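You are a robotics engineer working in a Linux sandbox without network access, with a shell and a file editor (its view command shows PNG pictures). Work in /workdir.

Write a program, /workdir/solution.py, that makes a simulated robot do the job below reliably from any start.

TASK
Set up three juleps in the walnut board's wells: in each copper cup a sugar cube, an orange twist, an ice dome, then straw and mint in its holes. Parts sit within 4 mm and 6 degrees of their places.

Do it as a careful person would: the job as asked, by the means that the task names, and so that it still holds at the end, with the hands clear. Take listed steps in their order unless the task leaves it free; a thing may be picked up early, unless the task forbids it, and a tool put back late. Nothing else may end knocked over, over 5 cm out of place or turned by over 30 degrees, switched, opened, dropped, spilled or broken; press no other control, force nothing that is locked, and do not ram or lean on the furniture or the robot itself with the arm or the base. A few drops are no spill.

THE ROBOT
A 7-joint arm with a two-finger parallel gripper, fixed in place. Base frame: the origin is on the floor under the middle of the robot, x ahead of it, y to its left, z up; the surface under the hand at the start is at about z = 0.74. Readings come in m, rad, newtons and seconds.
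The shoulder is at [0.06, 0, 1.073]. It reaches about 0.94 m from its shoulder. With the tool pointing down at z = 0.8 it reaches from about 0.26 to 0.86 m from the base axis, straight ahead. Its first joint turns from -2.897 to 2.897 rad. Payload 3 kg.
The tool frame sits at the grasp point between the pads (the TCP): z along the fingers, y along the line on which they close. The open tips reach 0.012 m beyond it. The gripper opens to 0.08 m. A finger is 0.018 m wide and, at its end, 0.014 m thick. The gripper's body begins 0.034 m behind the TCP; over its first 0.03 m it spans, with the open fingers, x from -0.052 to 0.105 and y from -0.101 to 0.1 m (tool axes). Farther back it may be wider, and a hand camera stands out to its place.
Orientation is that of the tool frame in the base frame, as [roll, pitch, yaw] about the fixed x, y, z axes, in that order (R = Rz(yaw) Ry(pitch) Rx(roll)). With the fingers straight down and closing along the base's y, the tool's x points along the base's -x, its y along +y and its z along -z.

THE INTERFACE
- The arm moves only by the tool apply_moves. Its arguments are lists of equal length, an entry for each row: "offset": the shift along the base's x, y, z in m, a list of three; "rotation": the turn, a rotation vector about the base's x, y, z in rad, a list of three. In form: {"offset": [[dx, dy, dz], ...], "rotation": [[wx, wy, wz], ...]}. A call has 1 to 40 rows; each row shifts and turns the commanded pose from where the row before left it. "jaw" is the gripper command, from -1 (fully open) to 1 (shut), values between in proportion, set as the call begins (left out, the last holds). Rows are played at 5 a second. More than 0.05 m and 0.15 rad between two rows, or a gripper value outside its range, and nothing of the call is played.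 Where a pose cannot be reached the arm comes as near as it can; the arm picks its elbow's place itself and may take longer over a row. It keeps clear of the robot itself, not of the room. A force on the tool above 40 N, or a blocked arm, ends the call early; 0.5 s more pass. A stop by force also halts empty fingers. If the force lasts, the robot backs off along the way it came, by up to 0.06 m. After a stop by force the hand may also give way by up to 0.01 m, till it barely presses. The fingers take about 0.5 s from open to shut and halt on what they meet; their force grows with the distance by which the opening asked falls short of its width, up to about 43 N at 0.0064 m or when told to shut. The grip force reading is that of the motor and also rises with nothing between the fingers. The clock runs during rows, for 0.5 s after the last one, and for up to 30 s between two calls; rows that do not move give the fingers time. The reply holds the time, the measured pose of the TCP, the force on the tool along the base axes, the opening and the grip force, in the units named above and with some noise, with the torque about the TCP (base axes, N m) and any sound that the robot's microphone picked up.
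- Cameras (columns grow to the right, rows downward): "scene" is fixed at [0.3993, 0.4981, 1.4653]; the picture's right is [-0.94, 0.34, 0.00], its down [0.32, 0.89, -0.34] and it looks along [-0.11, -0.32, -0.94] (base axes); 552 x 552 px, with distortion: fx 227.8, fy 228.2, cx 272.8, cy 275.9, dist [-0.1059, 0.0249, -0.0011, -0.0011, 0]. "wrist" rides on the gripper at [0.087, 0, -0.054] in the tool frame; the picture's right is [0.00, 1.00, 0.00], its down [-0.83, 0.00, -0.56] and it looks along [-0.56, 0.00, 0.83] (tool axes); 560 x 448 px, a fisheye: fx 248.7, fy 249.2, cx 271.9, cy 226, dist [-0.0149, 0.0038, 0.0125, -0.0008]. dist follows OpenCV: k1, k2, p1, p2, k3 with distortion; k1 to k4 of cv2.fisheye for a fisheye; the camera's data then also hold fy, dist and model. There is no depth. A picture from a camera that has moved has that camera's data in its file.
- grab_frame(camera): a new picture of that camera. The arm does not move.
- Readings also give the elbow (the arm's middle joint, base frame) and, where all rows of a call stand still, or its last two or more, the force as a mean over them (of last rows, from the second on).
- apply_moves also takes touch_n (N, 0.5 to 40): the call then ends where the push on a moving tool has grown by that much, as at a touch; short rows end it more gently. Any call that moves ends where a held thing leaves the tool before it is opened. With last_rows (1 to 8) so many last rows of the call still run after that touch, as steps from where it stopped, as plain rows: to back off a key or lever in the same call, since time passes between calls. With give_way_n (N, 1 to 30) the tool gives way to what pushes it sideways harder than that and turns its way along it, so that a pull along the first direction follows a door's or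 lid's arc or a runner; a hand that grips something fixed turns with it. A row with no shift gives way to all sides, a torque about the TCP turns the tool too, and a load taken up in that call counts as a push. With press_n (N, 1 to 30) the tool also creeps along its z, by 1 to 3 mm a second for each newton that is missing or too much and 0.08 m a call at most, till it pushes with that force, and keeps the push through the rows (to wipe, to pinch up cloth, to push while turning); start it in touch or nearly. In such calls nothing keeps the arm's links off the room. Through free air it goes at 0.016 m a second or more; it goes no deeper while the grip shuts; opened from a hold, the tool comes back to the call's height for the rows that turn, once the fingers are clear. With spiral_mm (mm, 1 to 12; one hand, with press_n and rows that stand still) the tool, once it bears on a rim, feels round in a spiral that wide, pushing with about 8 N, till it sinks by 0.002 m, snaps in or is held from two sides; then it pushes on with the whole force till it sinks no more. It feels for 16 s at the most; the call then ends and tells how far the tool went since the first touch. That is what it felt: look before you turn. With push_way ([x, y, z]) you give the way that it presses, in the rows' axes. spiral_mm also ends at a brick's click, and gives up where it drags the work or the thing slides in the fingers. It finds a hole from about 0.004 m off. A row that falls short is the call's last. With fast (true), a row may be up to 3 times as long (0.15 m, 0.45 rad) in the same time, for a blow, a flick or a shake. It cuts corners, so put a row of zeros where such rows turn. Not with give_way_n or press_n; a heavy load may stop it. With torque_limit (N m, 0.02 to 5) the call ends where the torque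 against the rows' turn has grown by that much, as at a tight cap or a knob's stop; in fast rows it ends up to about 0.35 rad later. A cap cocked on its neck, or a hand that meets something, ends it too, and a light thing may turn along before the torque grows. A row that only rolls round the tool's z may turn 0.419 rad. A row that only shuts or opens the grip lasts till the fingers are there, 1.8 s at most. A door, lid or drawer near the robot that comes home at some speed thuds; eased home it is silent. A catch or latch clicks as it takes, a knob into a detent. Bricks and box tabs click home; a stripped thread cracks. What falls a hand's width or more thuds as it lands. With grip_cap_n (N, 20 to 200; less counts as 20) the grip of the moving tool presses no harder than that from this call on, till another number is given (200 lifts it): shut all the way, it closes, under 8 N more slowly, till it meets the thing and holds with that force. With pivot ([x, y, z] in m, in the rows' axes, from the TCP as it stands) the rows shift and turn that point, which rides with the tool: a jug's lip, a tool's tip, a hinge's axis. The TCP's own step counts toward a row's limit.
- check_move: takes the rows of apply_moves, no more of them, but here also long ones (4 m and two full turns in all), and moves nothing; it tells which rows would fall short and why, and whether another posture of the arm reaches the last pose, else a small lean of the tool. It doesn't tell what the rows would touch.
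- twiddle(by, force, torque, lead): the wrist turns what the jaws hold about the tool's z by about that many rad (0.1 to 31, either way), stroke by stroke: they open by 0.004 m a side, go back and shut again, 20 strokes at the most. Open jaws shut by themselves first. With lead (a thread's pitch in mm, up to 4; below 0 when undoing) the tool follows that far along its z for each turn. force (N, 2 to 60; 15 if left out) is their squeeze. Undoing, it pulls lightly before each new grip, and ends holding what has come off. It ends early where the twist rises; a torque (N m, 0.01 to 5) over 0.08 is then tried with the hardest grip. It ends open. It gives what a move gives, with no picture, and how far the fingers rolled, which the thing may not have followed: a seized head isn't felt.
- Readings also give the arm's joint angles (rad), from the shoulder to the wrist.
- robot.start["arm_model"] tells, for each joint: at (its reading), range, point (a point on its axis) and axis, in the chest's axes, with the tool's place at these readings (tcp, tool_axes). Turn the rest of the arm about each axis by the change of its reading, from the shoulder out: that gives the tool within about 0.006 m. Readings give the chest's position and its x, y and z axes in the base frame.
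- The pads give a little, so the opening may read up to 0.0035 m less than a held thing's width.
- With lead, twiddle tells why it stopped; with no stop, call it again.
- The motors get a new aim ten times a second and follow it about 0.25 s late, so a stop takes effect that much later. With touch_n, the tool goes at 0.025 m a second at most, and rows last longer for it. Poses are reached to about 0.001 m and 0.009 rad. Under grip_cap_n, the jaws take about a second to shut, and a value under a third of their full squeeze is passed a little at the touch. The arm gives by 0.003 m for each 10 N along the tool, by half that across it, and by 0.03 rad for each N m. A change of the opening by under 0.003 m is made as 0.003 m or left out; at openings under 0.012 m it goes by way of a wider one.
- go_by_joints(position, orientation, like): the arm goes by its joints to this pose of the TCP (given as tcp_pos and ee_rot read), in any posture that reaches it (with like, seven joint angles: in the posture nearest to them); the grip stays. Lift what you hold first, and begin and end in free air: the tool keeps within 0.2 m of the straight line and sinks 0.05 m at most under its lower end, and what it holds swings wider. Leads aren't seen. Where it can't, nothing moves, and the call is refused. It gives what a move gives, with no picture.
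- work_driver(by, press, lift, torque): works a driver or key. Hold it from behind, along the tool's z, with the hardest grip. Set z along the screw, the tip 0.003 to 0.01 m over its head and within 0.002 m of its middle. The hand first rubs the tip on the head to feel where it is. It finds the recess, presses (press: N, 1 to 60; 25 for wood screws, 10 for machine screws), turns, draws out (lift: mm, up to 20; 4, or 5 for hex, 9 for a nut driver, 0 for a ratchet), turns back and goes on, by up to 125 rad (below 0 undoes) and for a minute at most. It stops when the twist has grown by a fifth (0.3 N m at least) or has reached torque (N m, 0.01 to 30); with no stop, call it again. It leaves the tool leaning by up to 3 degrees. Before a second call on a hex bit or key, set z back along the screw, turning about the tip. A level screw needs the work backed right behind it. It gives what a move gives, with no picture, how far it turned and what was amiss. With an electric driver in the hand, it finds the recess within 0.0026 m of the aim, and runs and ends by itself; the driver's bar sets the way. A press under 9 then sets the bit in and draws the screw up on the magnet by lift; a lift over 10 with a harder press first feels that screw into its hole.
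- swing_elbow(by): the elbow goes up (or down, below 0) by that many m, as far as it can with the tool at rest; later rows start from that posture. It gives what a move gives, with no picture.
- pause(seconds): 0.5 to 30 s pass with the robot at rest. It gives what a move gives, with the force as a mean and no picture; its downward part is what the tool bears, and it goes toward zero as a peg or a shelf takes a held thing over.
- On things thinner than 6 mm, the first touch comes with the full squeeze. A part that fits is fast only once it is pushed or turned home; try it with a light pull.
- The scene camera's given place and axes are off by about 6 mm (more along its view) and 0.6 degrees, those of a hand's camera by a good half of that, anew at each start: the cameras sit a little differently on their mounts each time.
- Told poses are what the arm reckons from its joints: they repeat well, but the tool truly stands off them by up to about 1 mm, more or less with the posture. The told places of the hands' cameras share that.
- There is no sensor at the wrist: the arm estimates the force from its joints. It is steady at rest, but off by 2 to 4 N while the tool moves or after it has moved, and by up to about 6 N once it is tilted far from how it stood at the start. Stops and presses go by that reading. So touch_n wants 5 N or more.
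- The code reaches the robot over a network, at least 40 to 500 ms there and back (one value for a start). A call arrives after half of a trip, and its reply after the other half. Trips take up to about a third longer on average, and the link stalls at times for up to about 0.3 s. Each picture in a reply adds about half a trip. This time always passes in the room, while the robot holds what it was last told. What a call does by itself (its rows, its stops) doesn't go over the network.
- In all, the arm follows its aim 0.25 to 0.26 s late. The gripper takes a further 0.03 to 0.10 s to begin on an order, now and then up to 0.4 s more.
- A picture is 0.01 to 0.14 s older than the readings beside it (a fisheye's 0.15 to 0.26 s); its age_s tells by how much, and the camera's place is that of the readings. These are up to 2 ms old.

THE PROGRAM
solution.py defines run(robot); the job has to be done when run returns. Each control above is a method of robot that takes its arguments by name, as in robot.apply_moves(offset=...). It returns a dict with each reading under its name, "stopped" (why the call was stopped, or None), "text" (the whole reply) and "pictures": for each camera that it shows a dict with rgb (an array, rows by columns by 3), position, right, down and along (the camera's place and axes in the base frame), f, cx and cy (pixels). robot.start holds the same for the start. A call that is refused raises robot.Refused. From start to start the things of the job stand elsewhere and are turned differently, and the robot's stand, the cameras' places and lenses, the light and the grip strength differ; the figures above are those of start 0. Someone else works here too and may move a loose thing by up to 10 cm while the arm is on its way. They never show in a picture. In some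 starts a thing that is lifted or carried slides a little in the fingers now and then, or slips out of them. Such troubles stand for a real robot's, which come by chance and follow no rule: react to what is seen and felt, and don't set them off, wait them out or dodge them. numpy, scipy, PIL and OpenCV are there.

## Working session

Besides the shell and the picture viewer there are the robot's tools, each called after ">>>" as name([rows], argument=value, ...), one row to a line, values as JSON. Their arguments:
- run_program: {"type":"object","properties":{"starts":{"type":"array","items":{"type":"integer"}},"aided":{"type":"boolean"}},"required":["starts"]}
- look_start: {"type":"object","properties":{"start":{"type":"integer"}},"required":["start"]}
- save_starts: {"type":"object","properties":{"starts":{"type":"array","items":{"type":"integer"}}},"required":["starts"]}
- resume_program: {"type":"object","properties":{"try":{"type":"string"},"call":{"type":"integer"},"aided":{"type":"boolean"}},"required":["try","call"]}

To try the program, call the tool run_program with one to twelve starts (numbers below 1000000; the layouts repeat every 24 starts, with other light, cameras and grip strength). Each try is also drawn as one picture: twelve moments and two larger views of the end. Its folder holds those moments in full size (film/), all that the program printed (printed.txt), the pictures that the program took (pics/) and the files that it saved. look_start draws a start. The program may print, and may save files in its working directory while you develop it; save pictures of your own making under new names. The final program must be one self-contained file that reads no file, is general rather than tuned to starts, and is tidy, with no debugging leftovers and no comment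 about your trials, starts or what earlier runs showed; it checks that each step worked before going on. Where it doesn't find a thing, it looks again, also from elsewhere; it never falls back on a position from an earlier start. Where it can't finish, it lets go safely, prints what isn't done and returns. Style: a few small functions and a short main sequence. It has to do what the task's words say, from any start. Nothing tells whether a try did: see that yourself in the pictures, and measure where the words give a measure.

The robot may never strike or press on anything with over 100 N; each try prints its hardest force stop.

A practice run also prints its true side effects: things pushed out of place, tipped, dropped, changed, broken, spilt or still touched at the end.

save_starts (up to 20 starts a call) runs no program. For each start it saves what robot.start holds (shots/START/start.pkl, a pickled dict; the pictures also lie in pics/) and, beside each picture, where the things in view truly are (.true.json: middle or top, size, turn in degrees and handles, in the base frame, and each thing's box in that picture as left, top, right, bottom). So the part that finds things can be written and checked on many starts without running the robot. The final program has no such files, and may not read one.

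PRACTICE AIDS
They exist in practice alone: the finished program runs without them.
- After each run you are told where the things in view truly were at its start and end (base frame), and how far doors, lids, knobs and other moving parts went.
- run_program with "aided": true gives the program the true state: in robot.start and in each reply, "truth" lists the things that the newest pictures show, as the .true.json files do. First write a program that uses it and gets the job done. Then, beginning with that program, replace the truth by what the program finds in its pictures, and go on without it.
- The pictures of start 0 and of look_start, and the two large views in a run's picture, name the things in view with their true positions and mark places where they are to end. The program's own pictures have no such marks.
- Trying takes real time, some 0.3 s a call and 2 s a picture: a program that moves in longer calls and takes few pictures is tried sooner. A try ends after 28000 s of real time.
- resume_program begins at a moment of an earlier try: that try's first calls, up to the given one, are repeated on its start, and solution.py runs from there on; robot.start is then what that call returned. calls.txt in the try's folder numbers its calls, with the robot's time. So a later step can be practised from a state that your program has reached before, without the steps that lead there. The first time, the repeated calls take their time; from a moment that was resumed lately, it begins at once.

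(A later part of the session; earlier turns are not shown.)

```bash
cd /workdir && wc -l src/*.py && cat src/a_geom.py src/b_arm.py
```

```text
   180 src/a_geom.py
   159 src/b_arm.py
   148 src/c_pic.py
   101 src/d_cal.py
   218 src/e_find.py
    79 src/f_peek.py
   202 src/f_stick.py
   151 src/g_room.py
   145 src/h_plan.py
   112 src/h_push.py
   194 src/i_hand.py
   126 src/j_count.py
   477 src/k_job.py
  2292 total
"""Sets up three juleps in the walnut board's wells, as the recipe card shows them.

The hand camera surveys the counter and finds the parts. Each part is then looked at closely, gripped in
a way that keeps the hand clear at both ends, put in its place and checked there.
"""
from collections import namedtuple
from contextlib import suppress
from copy import copy
from itertools import chain, islice, product

import cv2
import numpy as np
from scipy import ndimage
from scipy.optimize import least_squares
from scipy.spatial.transform import Rotation

UP = np.array([0.0, 0.0, 1.0])
TOOL_DOWN = np.diag([-1.0, 1.0, -1.0])
LENS = np.array([0.087, 0.0, -0.054])      # the hand camera's nominal place in the tool frame
PAD = (0.009, 0.0092, 0.0094)              # a finger pad's half width, thickness and reach beyond the TCP
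FINGERTIP = 0.012

COUNTER = 0.74
FLOOR = 0.004                              # the thickness of a cup's floor, of the dish and of the ice pan
BOARD_SIZE = (0.135, 0.0475, 0.022)        # half length, half width, height
WELL_PITCH, WELL_RADIUS, WELL_DEPTH = 0.088, 0.0264, 0.010
CUP_HEIGHT, CUP_MOUTH, CUP_FOOT, CUP_INSIDE = 0.095, 0.0282, 0.0242, 0.022
HOLE_HEIGHT, HOLE_DEPTH, HOLE_OFFSET, HOLE_RADIUS = 0.078, 0.056, 0.0125, 0.0041
CUBE_SIDE, TWIST_TOP = 0.015, 0.0115
STICK, CROWN = 0.1245, 0.110               # the length of a straw or stalk; where a stalk's leaves sit
STRAW_RADIUS, STEM_RADIUS = 0.0035, 0.0022
BLOCK_DEPTH = 0.03                         # of the holes in which straws and stalks are stored
POKE_HEIGHT = 0.0028                       # of a stalk's tip over a cup's floor while it nudges

# outline: (height, radius) pairs. seat: where its foot belongs, in the frame of what carries it.
# grip: the height at which it is held. tilts: of the tool against its axis, the best first.
# sides: the yaws at which it can be gripped. turns: in how many positions round its axis it looks the same.
# width: between the pads. pinch: the opening asked to hold it. opening: to reach round it.
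Kind = namedtuple("Kind", "name outline seat grip tilts sides turns width pinch opening")
ROUND = 24
ALL_ROUND = tuple(np.arange(ROUND) * 2 * np.pi / ROUND)
BOARD = Kind("walnut board", None, None, None, None, None, 2, None, None, None)
CUP = Kind("copper cup", ((0, 0.026), (CUP_HEIGHT, 0.030)), (0, 0, BOARD_SIZE[2] - WELL_DEPTH),
           0.084, (0, 0.2, -0.2, 0.4, -0.4, 0.6, -0.6, 0.8, 1.0), ALL_ROUND, ROUND, 0.0585, 0.054, 0.072)
CUBE = Kind("sugar cube", ((0, 0.0105), (CUBE_SIDE, 0.0105)), (0, -0.009, FLOOR),
            0.0178, (0, 0.2, -0.2, 0.3, -0.3), ALL_ROUND[::6], 4, 0.0144, 0.011, 0.024)
TWIST = Kind("orange twist", ((0, 0.012), (0.014, 0.012)), (0, 0.0095, FLOOR),
             0.0132, (0, 0.2, -0.2, 0.3, -0.3), ALL_ROUND[::12], 1, 0.0144, 0.011, 0.023)
DOME = Kind("ice dome", ((0, 0.023), (0.05, 0.026), (0.052, 0.029), (0.066, 0.026), (0.076, 0.016), (0.08, 0.003)),
            (0, 0, 0.045), 0.056, (0, 0.15, -0.15, 0.3, -0.3, 0.55, 0.8, 1.0), ALL_ROUND[1::2], 2, 0.056, 0.051, 0.068)
STRAW = Kind("straw", ((0, STRAW_RADIUS), (STICK, STRAW_RADIUS)), (HOLE_OFFSET, 0, HOLE_HEIGHT - HOLE_DEPTH),
             0.113, (0, 0.2, -0.15, 0.4, 0.6), ALL_ROUND, ROUND, 0.007, 0.0069, 0.018)
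MINT = Kind("mint stalk", ((0, STEM_RADIUS), (0.098, STEM_RADIUS), (0.103, 0.012), (CROWN, 0.0155), (0.118, 0.012),
                           (STICK, 0.003)), (-HOLE_OFFSET, 0, HOLE_HEIGHT - HOLE_DEPTH),
            CROWN, (0, 0.3, 0.75, 0.9, 0.62, 1.1, 1.3, 1.45), ALL_ROUND, ROUND, 0.030, 0.026, 0.039)
KINDS = (BOARD, CUP, CUBE, TWIST, DOME, STRAW, MINT)


# ------------------------------------------------------------------ geometry

def unit(v):
    v = np.asarray(v, float)
    return v / (np.linalg.norm(v, axis=-1, keepdims=True) + 1e-12)


def turn(vector):
    return cv2.Rodrigues(np.asarray(vector, float))[0]


def turn_vector(matrix):
    return Rotation.from_matrix(matrix).as_rotvec()


def wrap(angle, period=2 * np.pi):
    return (angle + period / 2) % period - period / 2


def heading(angle):
    return np.array([np.cos(angle), np.sin(angle), 0.0])


def bearing(v):
    return np.arctan2(v[1], v[0])


def at_height(p, z):
    return np.array([p[0], p[1], z])


def apart(a, b):
    """Distance between two places, seen from above."""
    return np.hypot(a[0] - b[0], a[1] - b[1])


def facing(yaw, tilt=0.0):
    """Tool axes with the fingers down, the camera looking along yaw, and the fingers tilted that way."""
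    return turn(yaw * UP) @ turn([0.0, -tilt, 0.0]) @ TOOL_DOWN


def swing(a, b):
    """The shortest rotation vector that turns direction a into direction b."""
    axis = np.cross(a, b)
    return unit(axis) * np.arctan2(np.linalg.norm(axis), np.dot(a, b))


def ramp(x, low, high):
    """Goes from 0 at low to 1 at high."""
    return np.clip((x - low) / (high - low), 0.0, 1.0)


def circle(count):
    """Level directions all round."""
    angles = np.arange(count) * 2 * np.pi / count
    return np.c_[np.cos(angles), np.sin(angles), np.zeros(count)]


def ring_round(way, radius):
    """Eight offsets round a direction."""
    return radius * circle(8) @ turn(swing(UP, way)).T


def box_skin(low, high, step):
    """Points on the faces of a box."""
    axes = [np.linspace(a, b, int(abs(b - a) / step) + 2) for a, b in zip(low, high)]
    points = np.stack(np.meshgrid(*axes), -1).reshape(-1, 3)
    return points[((points == low) | (points == high)).any(1)]


def thinned(points, cell):
    """One point from each small cube of space."""
    return points[np.unique(np.round(points / cell) @ [1e8, 1e4, 1.0], return_index=True)[1]]


class Pose(namedtuple("Pose", "p R")):
    """A place and three axes. pose @ other chains poses, pose(points) carries points out of its frame."""

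    def __matmul__(self, other):
        return Pose(self.p + self.R @ other.p, self.R @ other.R)

    def __call__(self, points):
        return self.p + np.asarray(points) @ self.R.T

    def inverse(self):
        return Pose(-self.p @ self.R, self.R.T)

    def shifted(self, by):
        return Pose(self.p + by, self.R)

    def backed(self, by):
        return self.shifted(-by * self.R[:, 2])

    def spun(self, angle):
        return Pose(self.p, self.R @ turn(angle * UP))


class Part:
    """A thing of the job. Its frame sits under its middle, z along its axis, x to the right once it is in place."""

    def __init__(self, kind, foot, yaw=0.0, way=UP, quality=1.0):
        self.kind, self.quality = kind, quality
        self.pose = Pose(np.array(foot, float), turn(swing(UP, way)) @ turn(yaw * UP))

    foot = property(lambda self: self.pose.p)
    way = property(lambda self: self.pose.R[:, 2])
    yaw = property(lambda self: bearing(self.pose.R[:, 0]))
    middle = property(lambda self: self.pose(UP * (self.kind.outline[-1][0] / 2 if self.kind.outline else 0.0)))

    def face(self, yaw):
        """Of the positions that the pictures can't tell apart, takes the one nearest to yaw."""
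        self.pose = self.pose.spun(yaw + wrap(self.yaw - yaw, 2 * np.pi / max(self.kind.turns, 2)) - self.yaw)
        return self


def skin(kind, step=0.0015):
    """Points on the surface of a thing, in its own frame."""
    if kind is BOARD:
        return box_skin([-BOARD_SIZE[0], -BOARD_SIZE[1], BOARD_SIZE[2]], BOARD_SIZE, step)
    corners = np.array([(0.0, 0.0), *kind.outline, (kind.outline[-1][0], 0.0)])
    rings = np.vstack([np.linspace(a, b, int(np.linalg.norm(b - a) / step) + 2) for a, b in zip(corners, corners[1:])])
    return np.vstack([height * UP + radius * circle(int(2 * np.pi * radius / step) + 3) for height, radius in rings])


# ------------------------------------------------------------------ the arm

class Kinematics:
    """The arm's joints, to tell beforehand which poses it can reach."""

    def __init__(self, start):
        model = start["arm_model"]
        chest = np.array(start["chest position"])
        self.zero = np.array(model["at"])
        self.limits = np.array(model["range"])
        self.points = np.array(model["point"]) + chest
        self.axes = unit(model["axis"])
        self.tcp = np.array(model["tcp"]) + chest
        self.tool = Rotation.from_euler("xyz", start["ee_rot"]).as_matrix()
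        self.shoulder = self.points[0]

    def forward(self, q):
        R, t, points, axes = np.eye(3), np.zeros(3), [], []
        for point, axis, angle in zip(self.points, self.axes, q - self.zero):
            points.append(R @ point + t)
            axes.append(R @ axis)
            R = R @ turn(axis * angle)
            t = points[-1] - R @ point
        return R @ self.tcp + t, R @ self.tool, np.array(points), np.array(axes)

    def azimuth(self, p):
        return bearing(p - self.shoulder)

    def split(self, pose):
        """A tool orientation as its lean from straight down and a yaw within the last joint's range."""
        lean = swing(-UP, pose.R[:, 2])
        yaw = bearing(-(turn(-lean) @ pose.R)[:, 0])
        middle = self.azimuth(pose.p) - self.limits[6].mean()
        return lean, middle + wrap(yaw - middle)

    def swivel(self, q):
        """How far the elbow is swung aside from its highest place."""
        shoulder, elbow, wrist = self.forward(q)[2][[0, 3, 4]]
        normal = unit(np.cross(wrist - shoulder, elbow - shoulder))
        return np.arcsin(abs(normal[2]) / np.hypot(*unit(wrist - shoulder)[:2]) / 1.001)

    def wound_up(self, q):
        """Tells whether the elbow is swung far aside, the shoulder near its stop, or the wrist flipped over."""
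        return self.swivel(q) > 0.5 or abs(q[0]) > 2.6 or (q[5] < 0 and abs(q[4]) > 1)

    @staticmethod
    def unease(q):
        """A cost for an elbow that is stretched or folded, and for a wrist so straight that it may flip over."""
        return 2 * ramp(q[3], 0.8, 0.5) + 2 * ramp(q[3], 2.7, 3.0) + 2 * ramp(q[5], 0.25, -0.1)

    def forearm(self, q):
        """Points round the forearm, whose wrist end bulges to one side."""
        _, _, points, axes = self.forward(q)
        rim = 0.056 * circle(16) @ turn(swing(UP, axes[5])).T
        return np.vstack([points[4] - back * axes[4] + side * axes[5] + rim
                          for back in (0.0, 0.07, 0.14, 0.21) for side in (-0.05, 0.0, 0.065, 0.13)])

    def solve(self, pose):
        """Elbow-up joint angles for a pose, or None where it lies out of easy reach."""
        low, high = self.limits[:, 0] + 0.06, self.limits[:, 1] - 0.06
        low[[2, 3, 5]], high[2] = (-0.1, 0.56, -0.2), 0.1
        azimuth = self.azimuth(pose.p)
        q = np.array([azimuth, 0.4, 0.0, 1.9, 0.0, 0.8, azimuth - self.split(pose)[1]])
        for _ in range(60):
            q = np.clip(q, low, high)
            here, axes_now, points, axes = self.forward(q)
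            error = np.r_[pose.p - here, 0.3 * turn_vector(pose.R @ axes_now.T)]
            if np.linalg.norm(error) < 5e-4:
                return q
            J = np.vstack([np.cross(axes, here - points).T, 0.3 * axes.T])
            step = J.T @ np.linalg.solve(J @ J.T + 2e-4 * np.eye(6), error)
            J[:, ((q <= low) & (step < 0)) | ((q >= high) & (step > 0))] = 0.0
            step = J.T @ np.linalg.solve(J @ J.T + 2e-4 * np.eye(6), error)
            q = q + step * min(1.0, 0.4 / (np.abs(step).max() + 1e-9))
        return None


class Arm:
    """Moves the tool to absolute poses and keeps the newest readings."""

    def __init__(self, robot):
        self.robot = robot
        self.joints = Kinematics(robot.start)
        self.read(robot.start)
        self.aim, self.resting = self.pose, False

    def read(self, reply):
        self.pose = Pose(np.array(reply["tcp_pos"]), Rotation.from_euler("xyz", reply["ee_rot"]).as_matrix())
        self.q, self.stopped = np.array(reply["joint angles"]), reply.get("stopped")
        self.width, self.squeeze = reply["grip_width"], reply["finger_force"]

    def steps(self, start, end, stride):
        """Poses from start to end, near enough to each other to be rows."""
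        (lean0, yaw0), (lean1, yaw1) = self.joints.split(start), self.joints.split(end)
        angle = np.linalg.norm(lean1 - lean0) + abs(yaw1 - yaw0)
        count = int(np.ceil(max(np.linalg.norm(end.p - start.p) / stride, angle / 0.14, 1)))
        return [Pose(start.p + (end.p - start.p) * s,
                     turn(lean0 + (lean1 - lean0) * s) @ facing(yaw0 + (yaw1 - yaw0) * s))
                for s in np.arange(1, count + 1) / count]

    def miss(self):
        """How far the tool stands from its aim, a turn of a tenth of a radian counting as a centimetre."""
        return max(np.linalg.norm(self.pose.p - self.aim.p), 0.1 * np.linalg.norm(turn_vector(self.pose.R @ self.aim.R.T)))

    def play(self, *poses, stride=0.04, **options):
        """Sends the rows that lead through the poses; tells whether they all ran."""
        path = [self.aim]
        for pose in poses:
            path += self.steps(path[-1], pose, stride)
        self.resting = len(poses) > 2 and poses[-1] is poses[-3]
        for first in range(0, len(path) - 1, 40):
            part = path[first:first + 41]
            self.read(self.robot.apply_moves(
                offset=[(b.p - a.p).tolist() for a, b in zip(part, part[1:])],
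                rotation=[turn_vector(b.R @ a.R.T).tolist() for a, b in zip(part, part[1:])], **options))
            self.aim = part[-1]
            if self.stopped or self.miss() > 0.012:
                self.aim, self.resting = self.pose, False
                return False
        return True

    def move(self, *poses, **options):
        """Goes through the poses, making up for a small shortfall; tells whether the last one was reached."""
        for _ in range(3):
            if not self.play(*poses, **options):
                return False
            if self.miss() < 0.002:
                return True
            self.aim, poses = self.pose, poses[-1:]
        return False

    def feel(self, *poses):
        """Goes slowly through the poses; tells whether it got there without touching anything."""
        return self.play(*poses, touch_n=6)

    def rest(self):
        if not self.resting:
            self.play(self.aim, self.aim, self.aim)

    def open(self, width, rows=2):
        self.play(*[self.aim] * rows, jaw=float(np.clip(1 - width / 0.04, -1, 1)), grip_cap_n=20)
        self.resting = False

    def by_joints(self, pose):
        """Goes to a pose in free air and takes the elbow-up posture there."""
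        like = self.joints.solve(pose)
        if like is not None:
            with suppress(self.robot.Refused):
                self.read(self.robot.go_by_joints(position=pose.p.tolist(), like=like.tolist(),
                                                  orientation=Rotation.from_matrix(pose.R).as_euler("xyz").tolist()))
                self.aim, self.resting = self.pose, False

    def raise_elbow(self):
        if self.joints.swivel(self.q) > 0.15:
            with suppress(self.robot.Refused):
                self.read(self.robot.swing_elbow(by=0.2))
                self.move(self.aim)
```

```bash
cd /workdir && cat src/k_job.py
```

```text
# ------------------------------------------------------------------ taking a part

def look_closely(counter, part, yaw):
    """Measures a loose part from near by; raises Trouble if it isn't where it was."""
    hand, kind = counter.hand, part.kind
    hand.open(max(kind.opening, 0.05))
    pictures = hand.look_round(part.middle + 0.04 * UP * (kind in (CUP, DOME, STRAW)), yaw, 0.2 if kind is MINT else 0.16)
    if kind in (STRAW, MINT) and part.way[2] > 0.9:
        seen = sure([fit_planted(kind, pictures, part.pose(HOLE_DEPTH * UP) - HOLE_DEPTH * UP)], 0.6)
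    else:
        seen = find(kind, pictures, part.middle, 0.02)
    seen = [other for other in seen if np.linalg.norm(other.middle - part.middle) < 0.006 and other.way @ part.way > 0.99]
    if not seen:
        counter.look_about([kind], part.middle)
        raise Trouble(f"a {kind.name} isn't where it was")
    spin = turn_vector(seen[0].pose.R.T @ part.pose.R)[2]
    part.pose = seen[0].pose.spun(spin - wrap(spin, 2 * np.pi / max(kind.turns, 2)) * (kind.turns != ROUND))


def approach(hand, part, grasp):
    hand.open(part.kind.opening)
    hand.travel((part.pose @ grasp).backed(0.04))
    hand.raise_elbow()


def take(counter, part, grasp):
    """Goes the last way to a part, grips it and lifts it."""
    hand, goal = counter.hand, part.pose @ grasp
    try:
        if not hand.feel(goal):
            if np.linalg.norm(hand.pose.p - goal.p) > (0.007 if part.kind is MINT else 0.003):
                raise Trouble(f"the fingers met something beside a {part.kind.name}")
            hand.go(hand.aim.backed(0.001))
        hand.grip(part, grasp)
    except Trouble:
        counter.planner.shunned.append(goal)
        hand.open(part.kind.opening)
        hand.move(goal.backed(0.04), stride=0.015)
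        raise
    counter.refresh()
    hand.go(hand.aim.shifted(0.008 * UP), hand.aim.shifted((0.03 if part.kind in (CUP, DOME) else 0.05) * UP), stride=0.015)


def fetch(counter, part, grasp):
    """Looks at a loose part and takes it, if it still lies there when the hand arrives."""
    hand = counter.hand
    for _ in range(2):
        look_closely(counter, part, hand.joints.split(part.pose @ grasp)[1])
        approach(hand, part, grasp)
        if still_shows(hand.snap(), part):
            break
    take(counter, part, grasp)
    hand.snap()


def showings(hand, pose):
    """Tool poses, turned like this one, that show the foot of the load against bare marble; the nearest first."""
    low, shape = pose.R @ hand.held(0.015 * UP), hand.shape()
    sight = low - pose.R @ LENS
    for spot in sorted(hand.relief.open_spots()[:14], key=lambda spot: apart(spot, pose.p)):
        nears = (Pose(spot + sight * height / sight[2] - low, pose.R) for height in (0.05, 0.08, 0.12))
        yield from islice((near for near in nears
                           if hand.headroom(near, shape) <= 0 and hand.joints.solve(near) is not None), 1)


def measure_load(hand, pose):
    """Finds out how a cup, straw or stalk hangs from the fingers while the tool is turned like this pose."""
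    kind = hand.load.kind
    for near in islice(chain([pose] * (kind is MINT), showings(hand, pose)), 4):
        hand.travel(near)
        picture = hand.snap()
        guess = picture.tool @ hand.held
        seen = fit_held_cup(picture, guess) if kind is CUP else fit_held(picture, kind, guess)
        if seen.quality > 0.65:
            hand.held = picture.tool.inverse() @ seen.pose
            return
    raise Trouble(f"a {kind.name} doesn't hang as it should")


def set_down(counter, pose):
    """Lowers the load to a pose on the counter and leaves it there."""
    hand = counter.hand
    goal = clear_of_counter(pose @ hand.held.inverse(), hand.load.kind)
    hand.travel(goal.shifted(0.04 * UP))
    hand.feel(goal)
    hand.release()
    counter.refresh()


def put_back(counter):
    """Takes the load back to where it came from."""
    hand, part = counter.hand, counter.hand.load
    if part.kind in (STRAW, MINT) and part.way[2] > 0.9:
        depth = HOLE_DEPTH if part.foot[2] > COUNTER + 0.03 else BLOCK_DEPTH
        upright = turn(swing(part.way, UP)) @ part.pose.R
        thread_in(hand, Pose(part.pose(depth / 2 * UP) - depth / 2 * UP, upright), depth)
        hand.release()
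    else:
        set_down(counter, part.pose)


def laying_place(counter, stalk, grasp):
    """A pose on the bare counter in which a stalk that is held so can be left, and then be taken from beyond its leaves."""
    planner, best = counter.planner.among(counter.things(stalk)), (np.inf, None)
    for spot, yaw in product(planner.relief.open_spots()[:16], ALL_ROUND[::2]):
        if best[0] > 0.5:
            laid = Part(MINT, spot + 0.003 * UP - 0.07 * heading(yaw), yaw, unit(heading(yaw) + 0.12 * UP)).pose
            rolled = min((laid.spun(angle) for angle in ALL_ROUND), key=lambda pose: (pose @ grasp).R[2, 2])
            cost = 3 * planner.relief.fine(laid(skin(MINT, 0.004)) + 0.005 * UP)
            for pose in (laid @ grasp_on(MINT, 0.75, 0.0), clear_of_counter(rolled @ grasp, MINT)):
                cost += planner.best([(pose, 0.0)], MINT.opening)[0] if cost < best[0] else 0.0
            best = min(best, (cost, rolled), key=lambda option: option[0])
    if best[0] == np.inf:
        raise Missing("there is no room to lay a mint stalk out")
    return best[1]


def lay_out(counter, stalk, grasp):
    """Lays a stalk that is in the way, or hard to get at, on the bare counter."""
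    hand, place = counter.hand, laying_place(counter, stalk, grasp)
    fetch(counter, stalk, grasp)
    set_down(counter, place)
    counter.note(MINT, hand.look_round(stalk.middle, hand.joints.split(hand.aim)[1], 0.22), stalk.middle, 0.06)
    counter.refresh()


def make_room(counter, kind, seat, host, cost):
    """Lays out a stalk if that makes it easier to bring a part of this kind; tells whether it did."""
    parts = [part for part in counter.loose if part.kind is kind]
    stalks = [stalk for stalk in counter.loose if stalk.kind is MINT
              and (kind is MINT or any(counter.plan(part, seat, host, stalk)[0] < cost - 1.5 for part in parts
                                       if apart(part.middle, stalk.middle) < 0.2))]
    options = [(*counter.choose(crown_grasps(stalk), stalk), stalk) for stalk in stalks]
    risk, grasp, stalk = min(options, key=lambda option: option[0], default=(np.inf, None, None))
    if risk < cost - 1:
        lay_out(counter, stalk, grasp)
    return risk < cost - 1


def uncover(counter):
    """Takes away the stalks that lie across the dish, and looks for what they have hidden."""
    for stalk in [part for part in counter.loose if part.kind is MINT and part.way[2] < 0.9]:
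        stem = stalk.pose(np.outer(np.linspace(0, STICK, 60), UP))
        under = stem[counter.hand.relief.dish_rim[counter.hand.relief.cells(stem)] > 0]
        grasp = counter.choose(crown_grasps(stalk), stalk)[1] if len(under) else None
        if grasp:
            lay_out(counter, stalk, grasp)
            counter.look_about((CUBE, TWIST), under.mean(0))


# ------------------------------------------------------------------ putting a part in its place

def over(hand, seat, height):
    """The tool's pose that holds its load this high over where it is let go."""
    return release_pose(hand.load.kind, seat, hand.held.inverse()).shifted(height * UP)


def feel_in(hand, seat, depth):
    """Lowers the load into an opening this deep; tells whether it went in, and else lifts it off the rim again."""
    hand.settle(seat)
    hand.feel(hand.aim.shifted(UP * (over(hand, seat, 0.0).p[2] - hand.aim.p[2])))
    hand.snap()
    if hand.pose.p[2] - over(hand, seat, 0.0).p[2] < 0.005:
        return True
    sunk = seat.p[2] + depth - (hand.pose @ hand.held).p[2]
    slid = np.clip(sunk - 0.001, -0.003, 0.03 if hand.load.kind is STRAW else 0.003)
    hand.held = hand.held.shifted(slid * hand.held.R[:, 2])
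    hand.go(hand.aim.shifted(UP * (0.01 + max(sunk - slid, 0.0))))
    return False


def set_cup(hand, seat):
    """Centres a cup over its well by sight and lowers it, trying a little to all sides if it catches."""
    seen = None
    for aside in 0.001 * np.vstack([np.zeros((3, 3)), 0.8 * circle(5), -1.5 * circle(7)]):
        if not seen or seen.quality < 0.6:
            measure_load(hand, over(hand, seat, 0.0))
            hand.travel(over(hand, seat, WELL_DEPTH + 0.018))
        hand.go(over(hand, seat, WELL_DEPTH + 0.008))
        picture = hand.snap()
        seen, well = fit_cup_and_well(picture, picture.tool @ hand.held, seat)
        if seen.quality > 0.6:
            hand.held, seat = picture.tool.inverse() @ seen.pose, well
        hand.go(over(hand, seat.shifted(aside), WELL_DEPTH + 0.003))
        if feel_in(hand, seat.shifted(aside), WELL_DEPTH):
            return
    raise Trouble("a cup catches on the edge of its well")


def set_dome(hand, seat):
    depth = CUP_HEIGHT - DOME.seat[2]
    hand.travel(over(hand, seat, depth + 0.01))
    for aside in 0.002 * np.vstack([np.zeros(3), circle(4)]):
        hand.snap()
        hand.go(over(hand, seat.shifted(aside), depth - 0.002))
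        if feel_in(hand, seat.shifted(aside), depth):
            return
    raise Trouble("an ice dome catches on its cup's rim")


def drop_in(hand, seat):
    """Holds a cube or twist just over its cup; a cube so level that it won't tumble as it lands."""
    hand.travel(over(hand, seat, 0.02))
    hand.snap()
    hand.go(over(hand, seat, 0.009))
    if hand.load.kind is CUBE:
        hand.level(over(hand, seat, 0.0).R)
    hand.feel(hand.aim.shifted(over(hand, seat, 0.0).p - hand.pose.p))
    hand.snap()
    if hand.load.kind is TWIST and hand.width < hand.span - 0.0003:
        raise Trouble("a twist has rolled between the fingers")


def thread_in(hand, seat, depth=HOLE_DEPTH):
    """Feeds a straw or stalk into its hole, having measured how it hangs from the fingers."""
    for aside in 0.0012 * np.vstack([np.zeros((2, 3)), circle(6)]):
        measure_load(hand, over(hand, seat, 0.09))
        height = seat.p[2] + depth + 0.006 - (over(hand, seat, 0.0) @ hand.held).p[2]
        hand.travel(over(hand, seat, height + 0.012))
        hand.go(over(hand, seat.shifted(aside), height))
        hand.snap()
        if feel_in(hand, seat.shifted(aside), depth):
            return
    raise Trouble(f"a {hand.load.kind.name} doesn't find its hole")


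def stand_up(counter, stalk, seat):
    """Takes a stalk from above and leans it, from the middle of its hole's floor, on the hole's outer wall."""
    hand, crown = counter.hand, stalk.pose(CROWN * UP)
    options = [(Pose(crown - aside * seat.R[:, 0], seat.R @ turn(lean) @ facing(side + yaw)).backed(0.004),
                abs(yaw) + 100 * aside + 4 * np.linalg.norm(lean))
               for side, yaw, aside, lean in product((0.0, np.pi), (0.0, 0.25, -0.25, 0.5, -0.5), (0.0, 0.003, 0.006),
                                                     np.vstack([np.zeros(3), 0.15 * circle(4), 0.3 * circle(4)]))]
    grasp = counter.choose(options, stalk)[1]
    if not grasp:
        raise Missing("there is no room to stand a mint stalk up")
    approach(hand, stalk, grasp)
    take(counter, stalk, grasp)
    stalk.pose = seat.spun(stalk.yaw - bearing(seat.R[:, 0]))
    thread_in(hand, stalk.pose)
    wall = -seat.R[:, 0]
    leaning = Pose(seat.p - 0.0004 * wall, turn(swing(UP, 0.003 * wall + HOLE_DEPTH * UP)) @ stalk.pose.R)
    hand.feel((stalk.pose @ hand.held.inverse()).shifted(0.003 * UP))
    hand.go((leaning @ hand.held.inverse()).shifted(0.003 * UP), stride=0.004)
    hand.settle(leaning)
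    hand.go(hand.aim.shifted(UP * (seat.p[2] - 0.0003 - (hand.pose @ hand.held).p[2])))
    hand.snap()
    hand.release()


def deliver(counter, part, seat):
    hand, kind = counter.hand, part.kind
    {CUP: set_cup, CUBE: drop_in, TWIST: drop_in, DOME: set_dome}.get(kind, thread_in)(hand, seat)
    hand.release()
    part.pose = seat


def bring(counter, kind, well):
    """Takes the handiest loose part of a kind to its seat at a well."""
    seat, host = counter.seat(kind, well), counter.host(kind, well)
    if kind in (CUBE, TWIST):
        uncover(counter)
    if not any(part.kind is kind for part in counter.loose):
        counter.search([kind], counter.sweep(-0.03))
    plans = [(*counter.plan(part, seat, host), part) for part in counter.loose if part.kind is kind]
    if not plans:
        raise Missing(f"no {kind.name} can be found")
    cost, grasp, spin, part = min(plans, key=lambda option: option[0])
    if cost > 3.5 and make_room(counter, kind, seat, host, cost):
        return
    if cost == np.inf:
        raise Missing(f"a {kind.name} is out of reach")
    fetch(counter, part, grasp)
    deliver(counter, part, seat.spun(spin))
    counter.loose.remove(part)
    counter.placed[well][kind] = part
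    counter.refresh()


def reseat(counter, part, seat):
    """Lifts a cup, dome or straw that sits badly, and puts it in again."""
    cost, grasp, spin = counter.plan(part, seat)
    if cost == np.inf:
        raise Missing(f"a {part.kind.name} sits badly and is out of reach")
    approach(counter.hand, part, grasp)
    take(counter, part, grasp)
    deliver(counter, part, seat.spun(spin))


# ------------------------------------------------------------------ nudging what lies in a cup

def peering_pose(hand, floor, yaw):
    """A pose that has the camera look down into a cup, past the stalk in hand."""
    shape, stem, options = hand.shape(), hand.held(np.outer(np.linspace(0, STICK, 20), UP)) - LENS, []
    for aside, tilt, roll in product((0, 0.8, -0.8, 1.6, -1.6), (0.1, -0.1), (0, 0.3, -0.3, 0.55, -0.55)):
        R = turn(roll * heading(yaw + aside)) @ facing(yaw + aside, tilt)
        pose = Pose(floor(0.15 * UP) - R @ LENS, R)
        pose = pose.shifted(UP * max(hand.headroom(pose, shape), 0.0))
        if unit(stem @ R.T)[:, 2].min() > -np.cos(0.22):
            options.append((pose(LENS)[2] + 0.01 * (abs(aside) + abs(roll)), pose))
    postures = ((hand.joints.solve(pose), cost, pose) for cost, pose in options)
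    options = [(cost + 0.03 * hand.joints.unease(q), pose) for q, cost, pose in postures if q is not None]
    if not options:
        raise Missing("a cup can't be looked into with a stalk in hand")
    return min(options, key=lambda option: option[0])[1]


def take_poker(counter, floor):
    """Takes a mint stalk; gives the tool's pose at which to work with it in a cup, or None if room had to be made."""
    plans = [(*counter.planner.among(counter.things(stalk)).poker(stalk, floor.shifted(POKE_HEIGHT * UP)), stalk)
             for stalk in counter.loose if stalk.kind is MINT and stalk.way[2] < 0.9]
    cost, grasp, axes, stalk = min(plans, key=lambda option: option[0], default=(np.inf, None, None, None))
    if cost > 4.2 and make_room(counter, MINT, None, None, cost):
        return None
    if cost == np.inf:
        raise Missing("there is no stalk at hand to nudge with")
    fetch(counter, stalk, grasp)
    return Pose(floor(0.225 * UP), axes)


def flat(floor, poses):
    """The places and yaws of poses on a cup's floor."""
    poses = [floor.inverse() @ pose for pose in poses]
    return np.array([complex(*pose.p[:2]) for pose in poses]), np.array([bearing(pose.R[:, 0]) for pose in poses])


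def poke(hand, axes, floor, start, end):
    """Lowers the stalk's tip to a cup's floor, pushes from start to end and takes it out again.
    Tells where the push began and ended; it has no end if the tip landed on something."""
    def tip_at(spot, height):
        return Pose(floor([spot.real, spot.imag, POKE_HEIGHT + height]) - axes @ hand.held.p, axes)

    def tip():
        return flat(floor, [hand.pose @ hand.held])[0][0]

    hand.travel(tip_at(start / 2, CUP_HEIGHT + 0.012))
    hand.go(tip_at(start, 0.04), tip_at(start, 0.018))
    hand.settle(tip_at(start, 0.0) @ hand.held)
    began, ended = tip(), None
    if not hand.feel(hand.aim.shifted(UP * (tip_at(start, 0.0).p - hand.pose.p)[2])):
        sunk = (hand.pose @ hand.held).p[2] - floor.p[2]
        if sunk < 0.007:
            hand.held = hand.held.shifted(-sunk * hand.held.R[:, 2])
            hand.go(hand.aim.shifted(POKE_HEIGHT * UP))
    if (hand.pose @ hand.held).p[2] - floor.p[2] < 0.007:
        began = tip()
        hand.go(hand.aim.shifted(tip_at(end, 0.0).p - tip_at(began, 0.0).p), stride=0.0015)
        ended = tip()
    back = hand.aim.shifted(0.002 * unit(tip_at(start, 0.0).p - tip_at(end, 0.0).p))
    hand.go(back, back.shifted(0.02 * UP), tip_at(end / 2, CUP_HEIGHT + 0.012))
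    return began, ended


def nudge(counter, well):
    """Pushes the cube and twist in a cup to their places with the tip of a mint stalk."""
    hand, floor = counter.hand, counter.floor(well)
    kinds = [kind for kind in (CUBE, TWIST) if kind in counter.placed[well]]
    nudger = Nudger(kinds, flat(floor, [counter.place(kind, well) for kind in kinds]), hand.dice)
    pose, last = take_poker(counter, floor), None
    if not pose:
        return
    peering = peering_pose(hand, floor, hand.joints.split(pose)[1])
    for allowed in np.linspace(0.5, 0.9, 24):
        hand.travel(peering)
        parts = counter.contents(well, [hand.snap()])
        if len(parts) < len(kinds) or max(error(part, counter.place(part.kind, well)) for part in parts) < allowed:
            break
        state = flat(floor, [part.pose for part in parts])
        if last:
            nudger.learn(*last, state)
        stroke = nudger.plan(state)
        measure_load(hand, pose)
        last = state, *poke(hand, turn(swing(pose.R @ hand.held.R[:, 2], UP)) @ pose.R, floor, *stroke)
    put_back(counter)


# ------------------------------------------------------------------ checking and setting right

def inspect(counter, kind, well):
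    """The part as it stands at its seat, or None."""
    hand, seat = counter.hand, counter.seat(kind, well)
    hand.open(max(hand.width, 0.06))
    if kind in (STRAW, MINT):
        yaws = counter.board.yaw + np.array([0.25, 0.75, 1.25, 1.75]) * np.pi
        yaws = sorted(yaws, key=lambda yaw: wrap(yaw - hand.joints.azimuth(seat.p) - 0.8))
        stick = fit_planted(kind, [hand.look(seat.p + 0.195 * UP - 0.1 * heading(yaw), yaw, 0.3) for yaw in yaws], seat.p)
        return stick if stick.quality > 0.6 else None
    pictures = hand.look_round(seat(kind.outline[-1][0] * UP), hand.joints.split(hand.aim)[1], 0.14)
    return next(iter(find(kind, pictures, seat.p, 0.025, floor=seat.p[2])), None)


def error(part, seat):
    """How far a part is from its seat, as a share of the 4 mm and 6 degrees that are allowed."""
    turned = 0.0 if part.kind.turns == ROUND else wrap(part.yaw - bearing(seat.R[:, 0]), 2 * np.pi / part.kind.turns)
    return max(abs(part.foot[2] - seat.p[2]) / 0.004, apart(part.middle, seat.p) / 0.004,
               np.hypot(turned, np.arccos(min(part.way[2], 1.0))) / np.radians(6))


def check_contents(counter, kind, well):
    """Looks into a cup; tells whether what lies there is in its place, and else nudges it."""
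    counter.hand.open(0.06)
    parts = counter.contents(well, counter.hand.look_round(counter.floor(well)(0.01 * UP), counter.board.yaw + np.pi / 2, 0.14, 0.06))
    if not any(part.kind is kind for part in parts):
        raise Missing(f"a {kind.name} doesn't show in its cup")
    if max(error(part, counter.place(part.kind, well)) for part in parts) < 0.72:
        return True
    nudge(counter, well)
    return False


def check(counter, kind, well):
    """Looks at a part that has been put in; tells whether it is in its place, and else tries to set it right."""
    part, seat, place = counter.placed[well][kind], counter.seat(kind, well), counter.place(kind, well)
    seen = inspect(counter, kind, well)
    if not seen:
        del counter.placed[well][kind]
        counter.look_about([kind], seat.p)
        raise Trouble(f"a {kind.name} didn't arrive in its place")
    part.pose = seen.face(counter.board.yaw).pose if kind.turns != ROUND else seen.pose
    counter.refresh()
    if max(error(part, seat), error(part, place)) < {MINT: 0.95, STRAW: 0.9}.get(kind, 0.7):
        return True
    if kind is MINT:
        stand_up(counter, part, seat)
    else:
        reseat(counter, part, seat)
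    return False


def recover(counter, kind, well):
    """Frees the hand after a trouble, and finds out where its load has got to."""
    hand, part = counter.hand, counter.hand.load
    if part and hand.holds(part.kind):
        with suppress(Trouble):
            return put_back(counter)
    if hand.load:
        spot, hand.load = hand.pose.p, None
        hand.open(parting(part.kind))
        hand.move(hand.aim.backed(0.04))
        if part in counter.loose and apart(spot, counter.seat(kind, well).p) < 0.03:
            counter.loose.remove(part)
            counter.placed[well][kind] = part
        elif part in counter.loose:
            counter.loose.remove(part)
            counter.look_about([kind], spot)


def fit(counter, kind, well):
    """Brings a part of a kind to its place at a well; tells whether it is there."""
    troubled = False
    for _ in range(14):
        try:
            if troubled:
                troubled = False
                recover(counter, kind, well)
            if kind not in counter.placed[well]:
                bring(counter, kind, well)
            elif (check_contents if kind in (CUBE, TWIST) else check)(counter, kind, well):
                return True
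        except Trouble as trouble:
            print(trouble)
            troubled = True
            if isinstance(trouble, Missing):
                break
    return False


def run(robot):
    hand = Hand(robot)
    counter = survey(hand)
    for kind, well in product(KINDS[1:], (2, 1, 0)):
        if not (counter.host(kind, well) and fit(counter, kind, well)):
            print(f"not done: the {kind.name} of julep {well + 1}")
    hand.travel(Pose(at_height(counter.board.foot, 1.1), facing(counter.far)))
    hand.snap()
```

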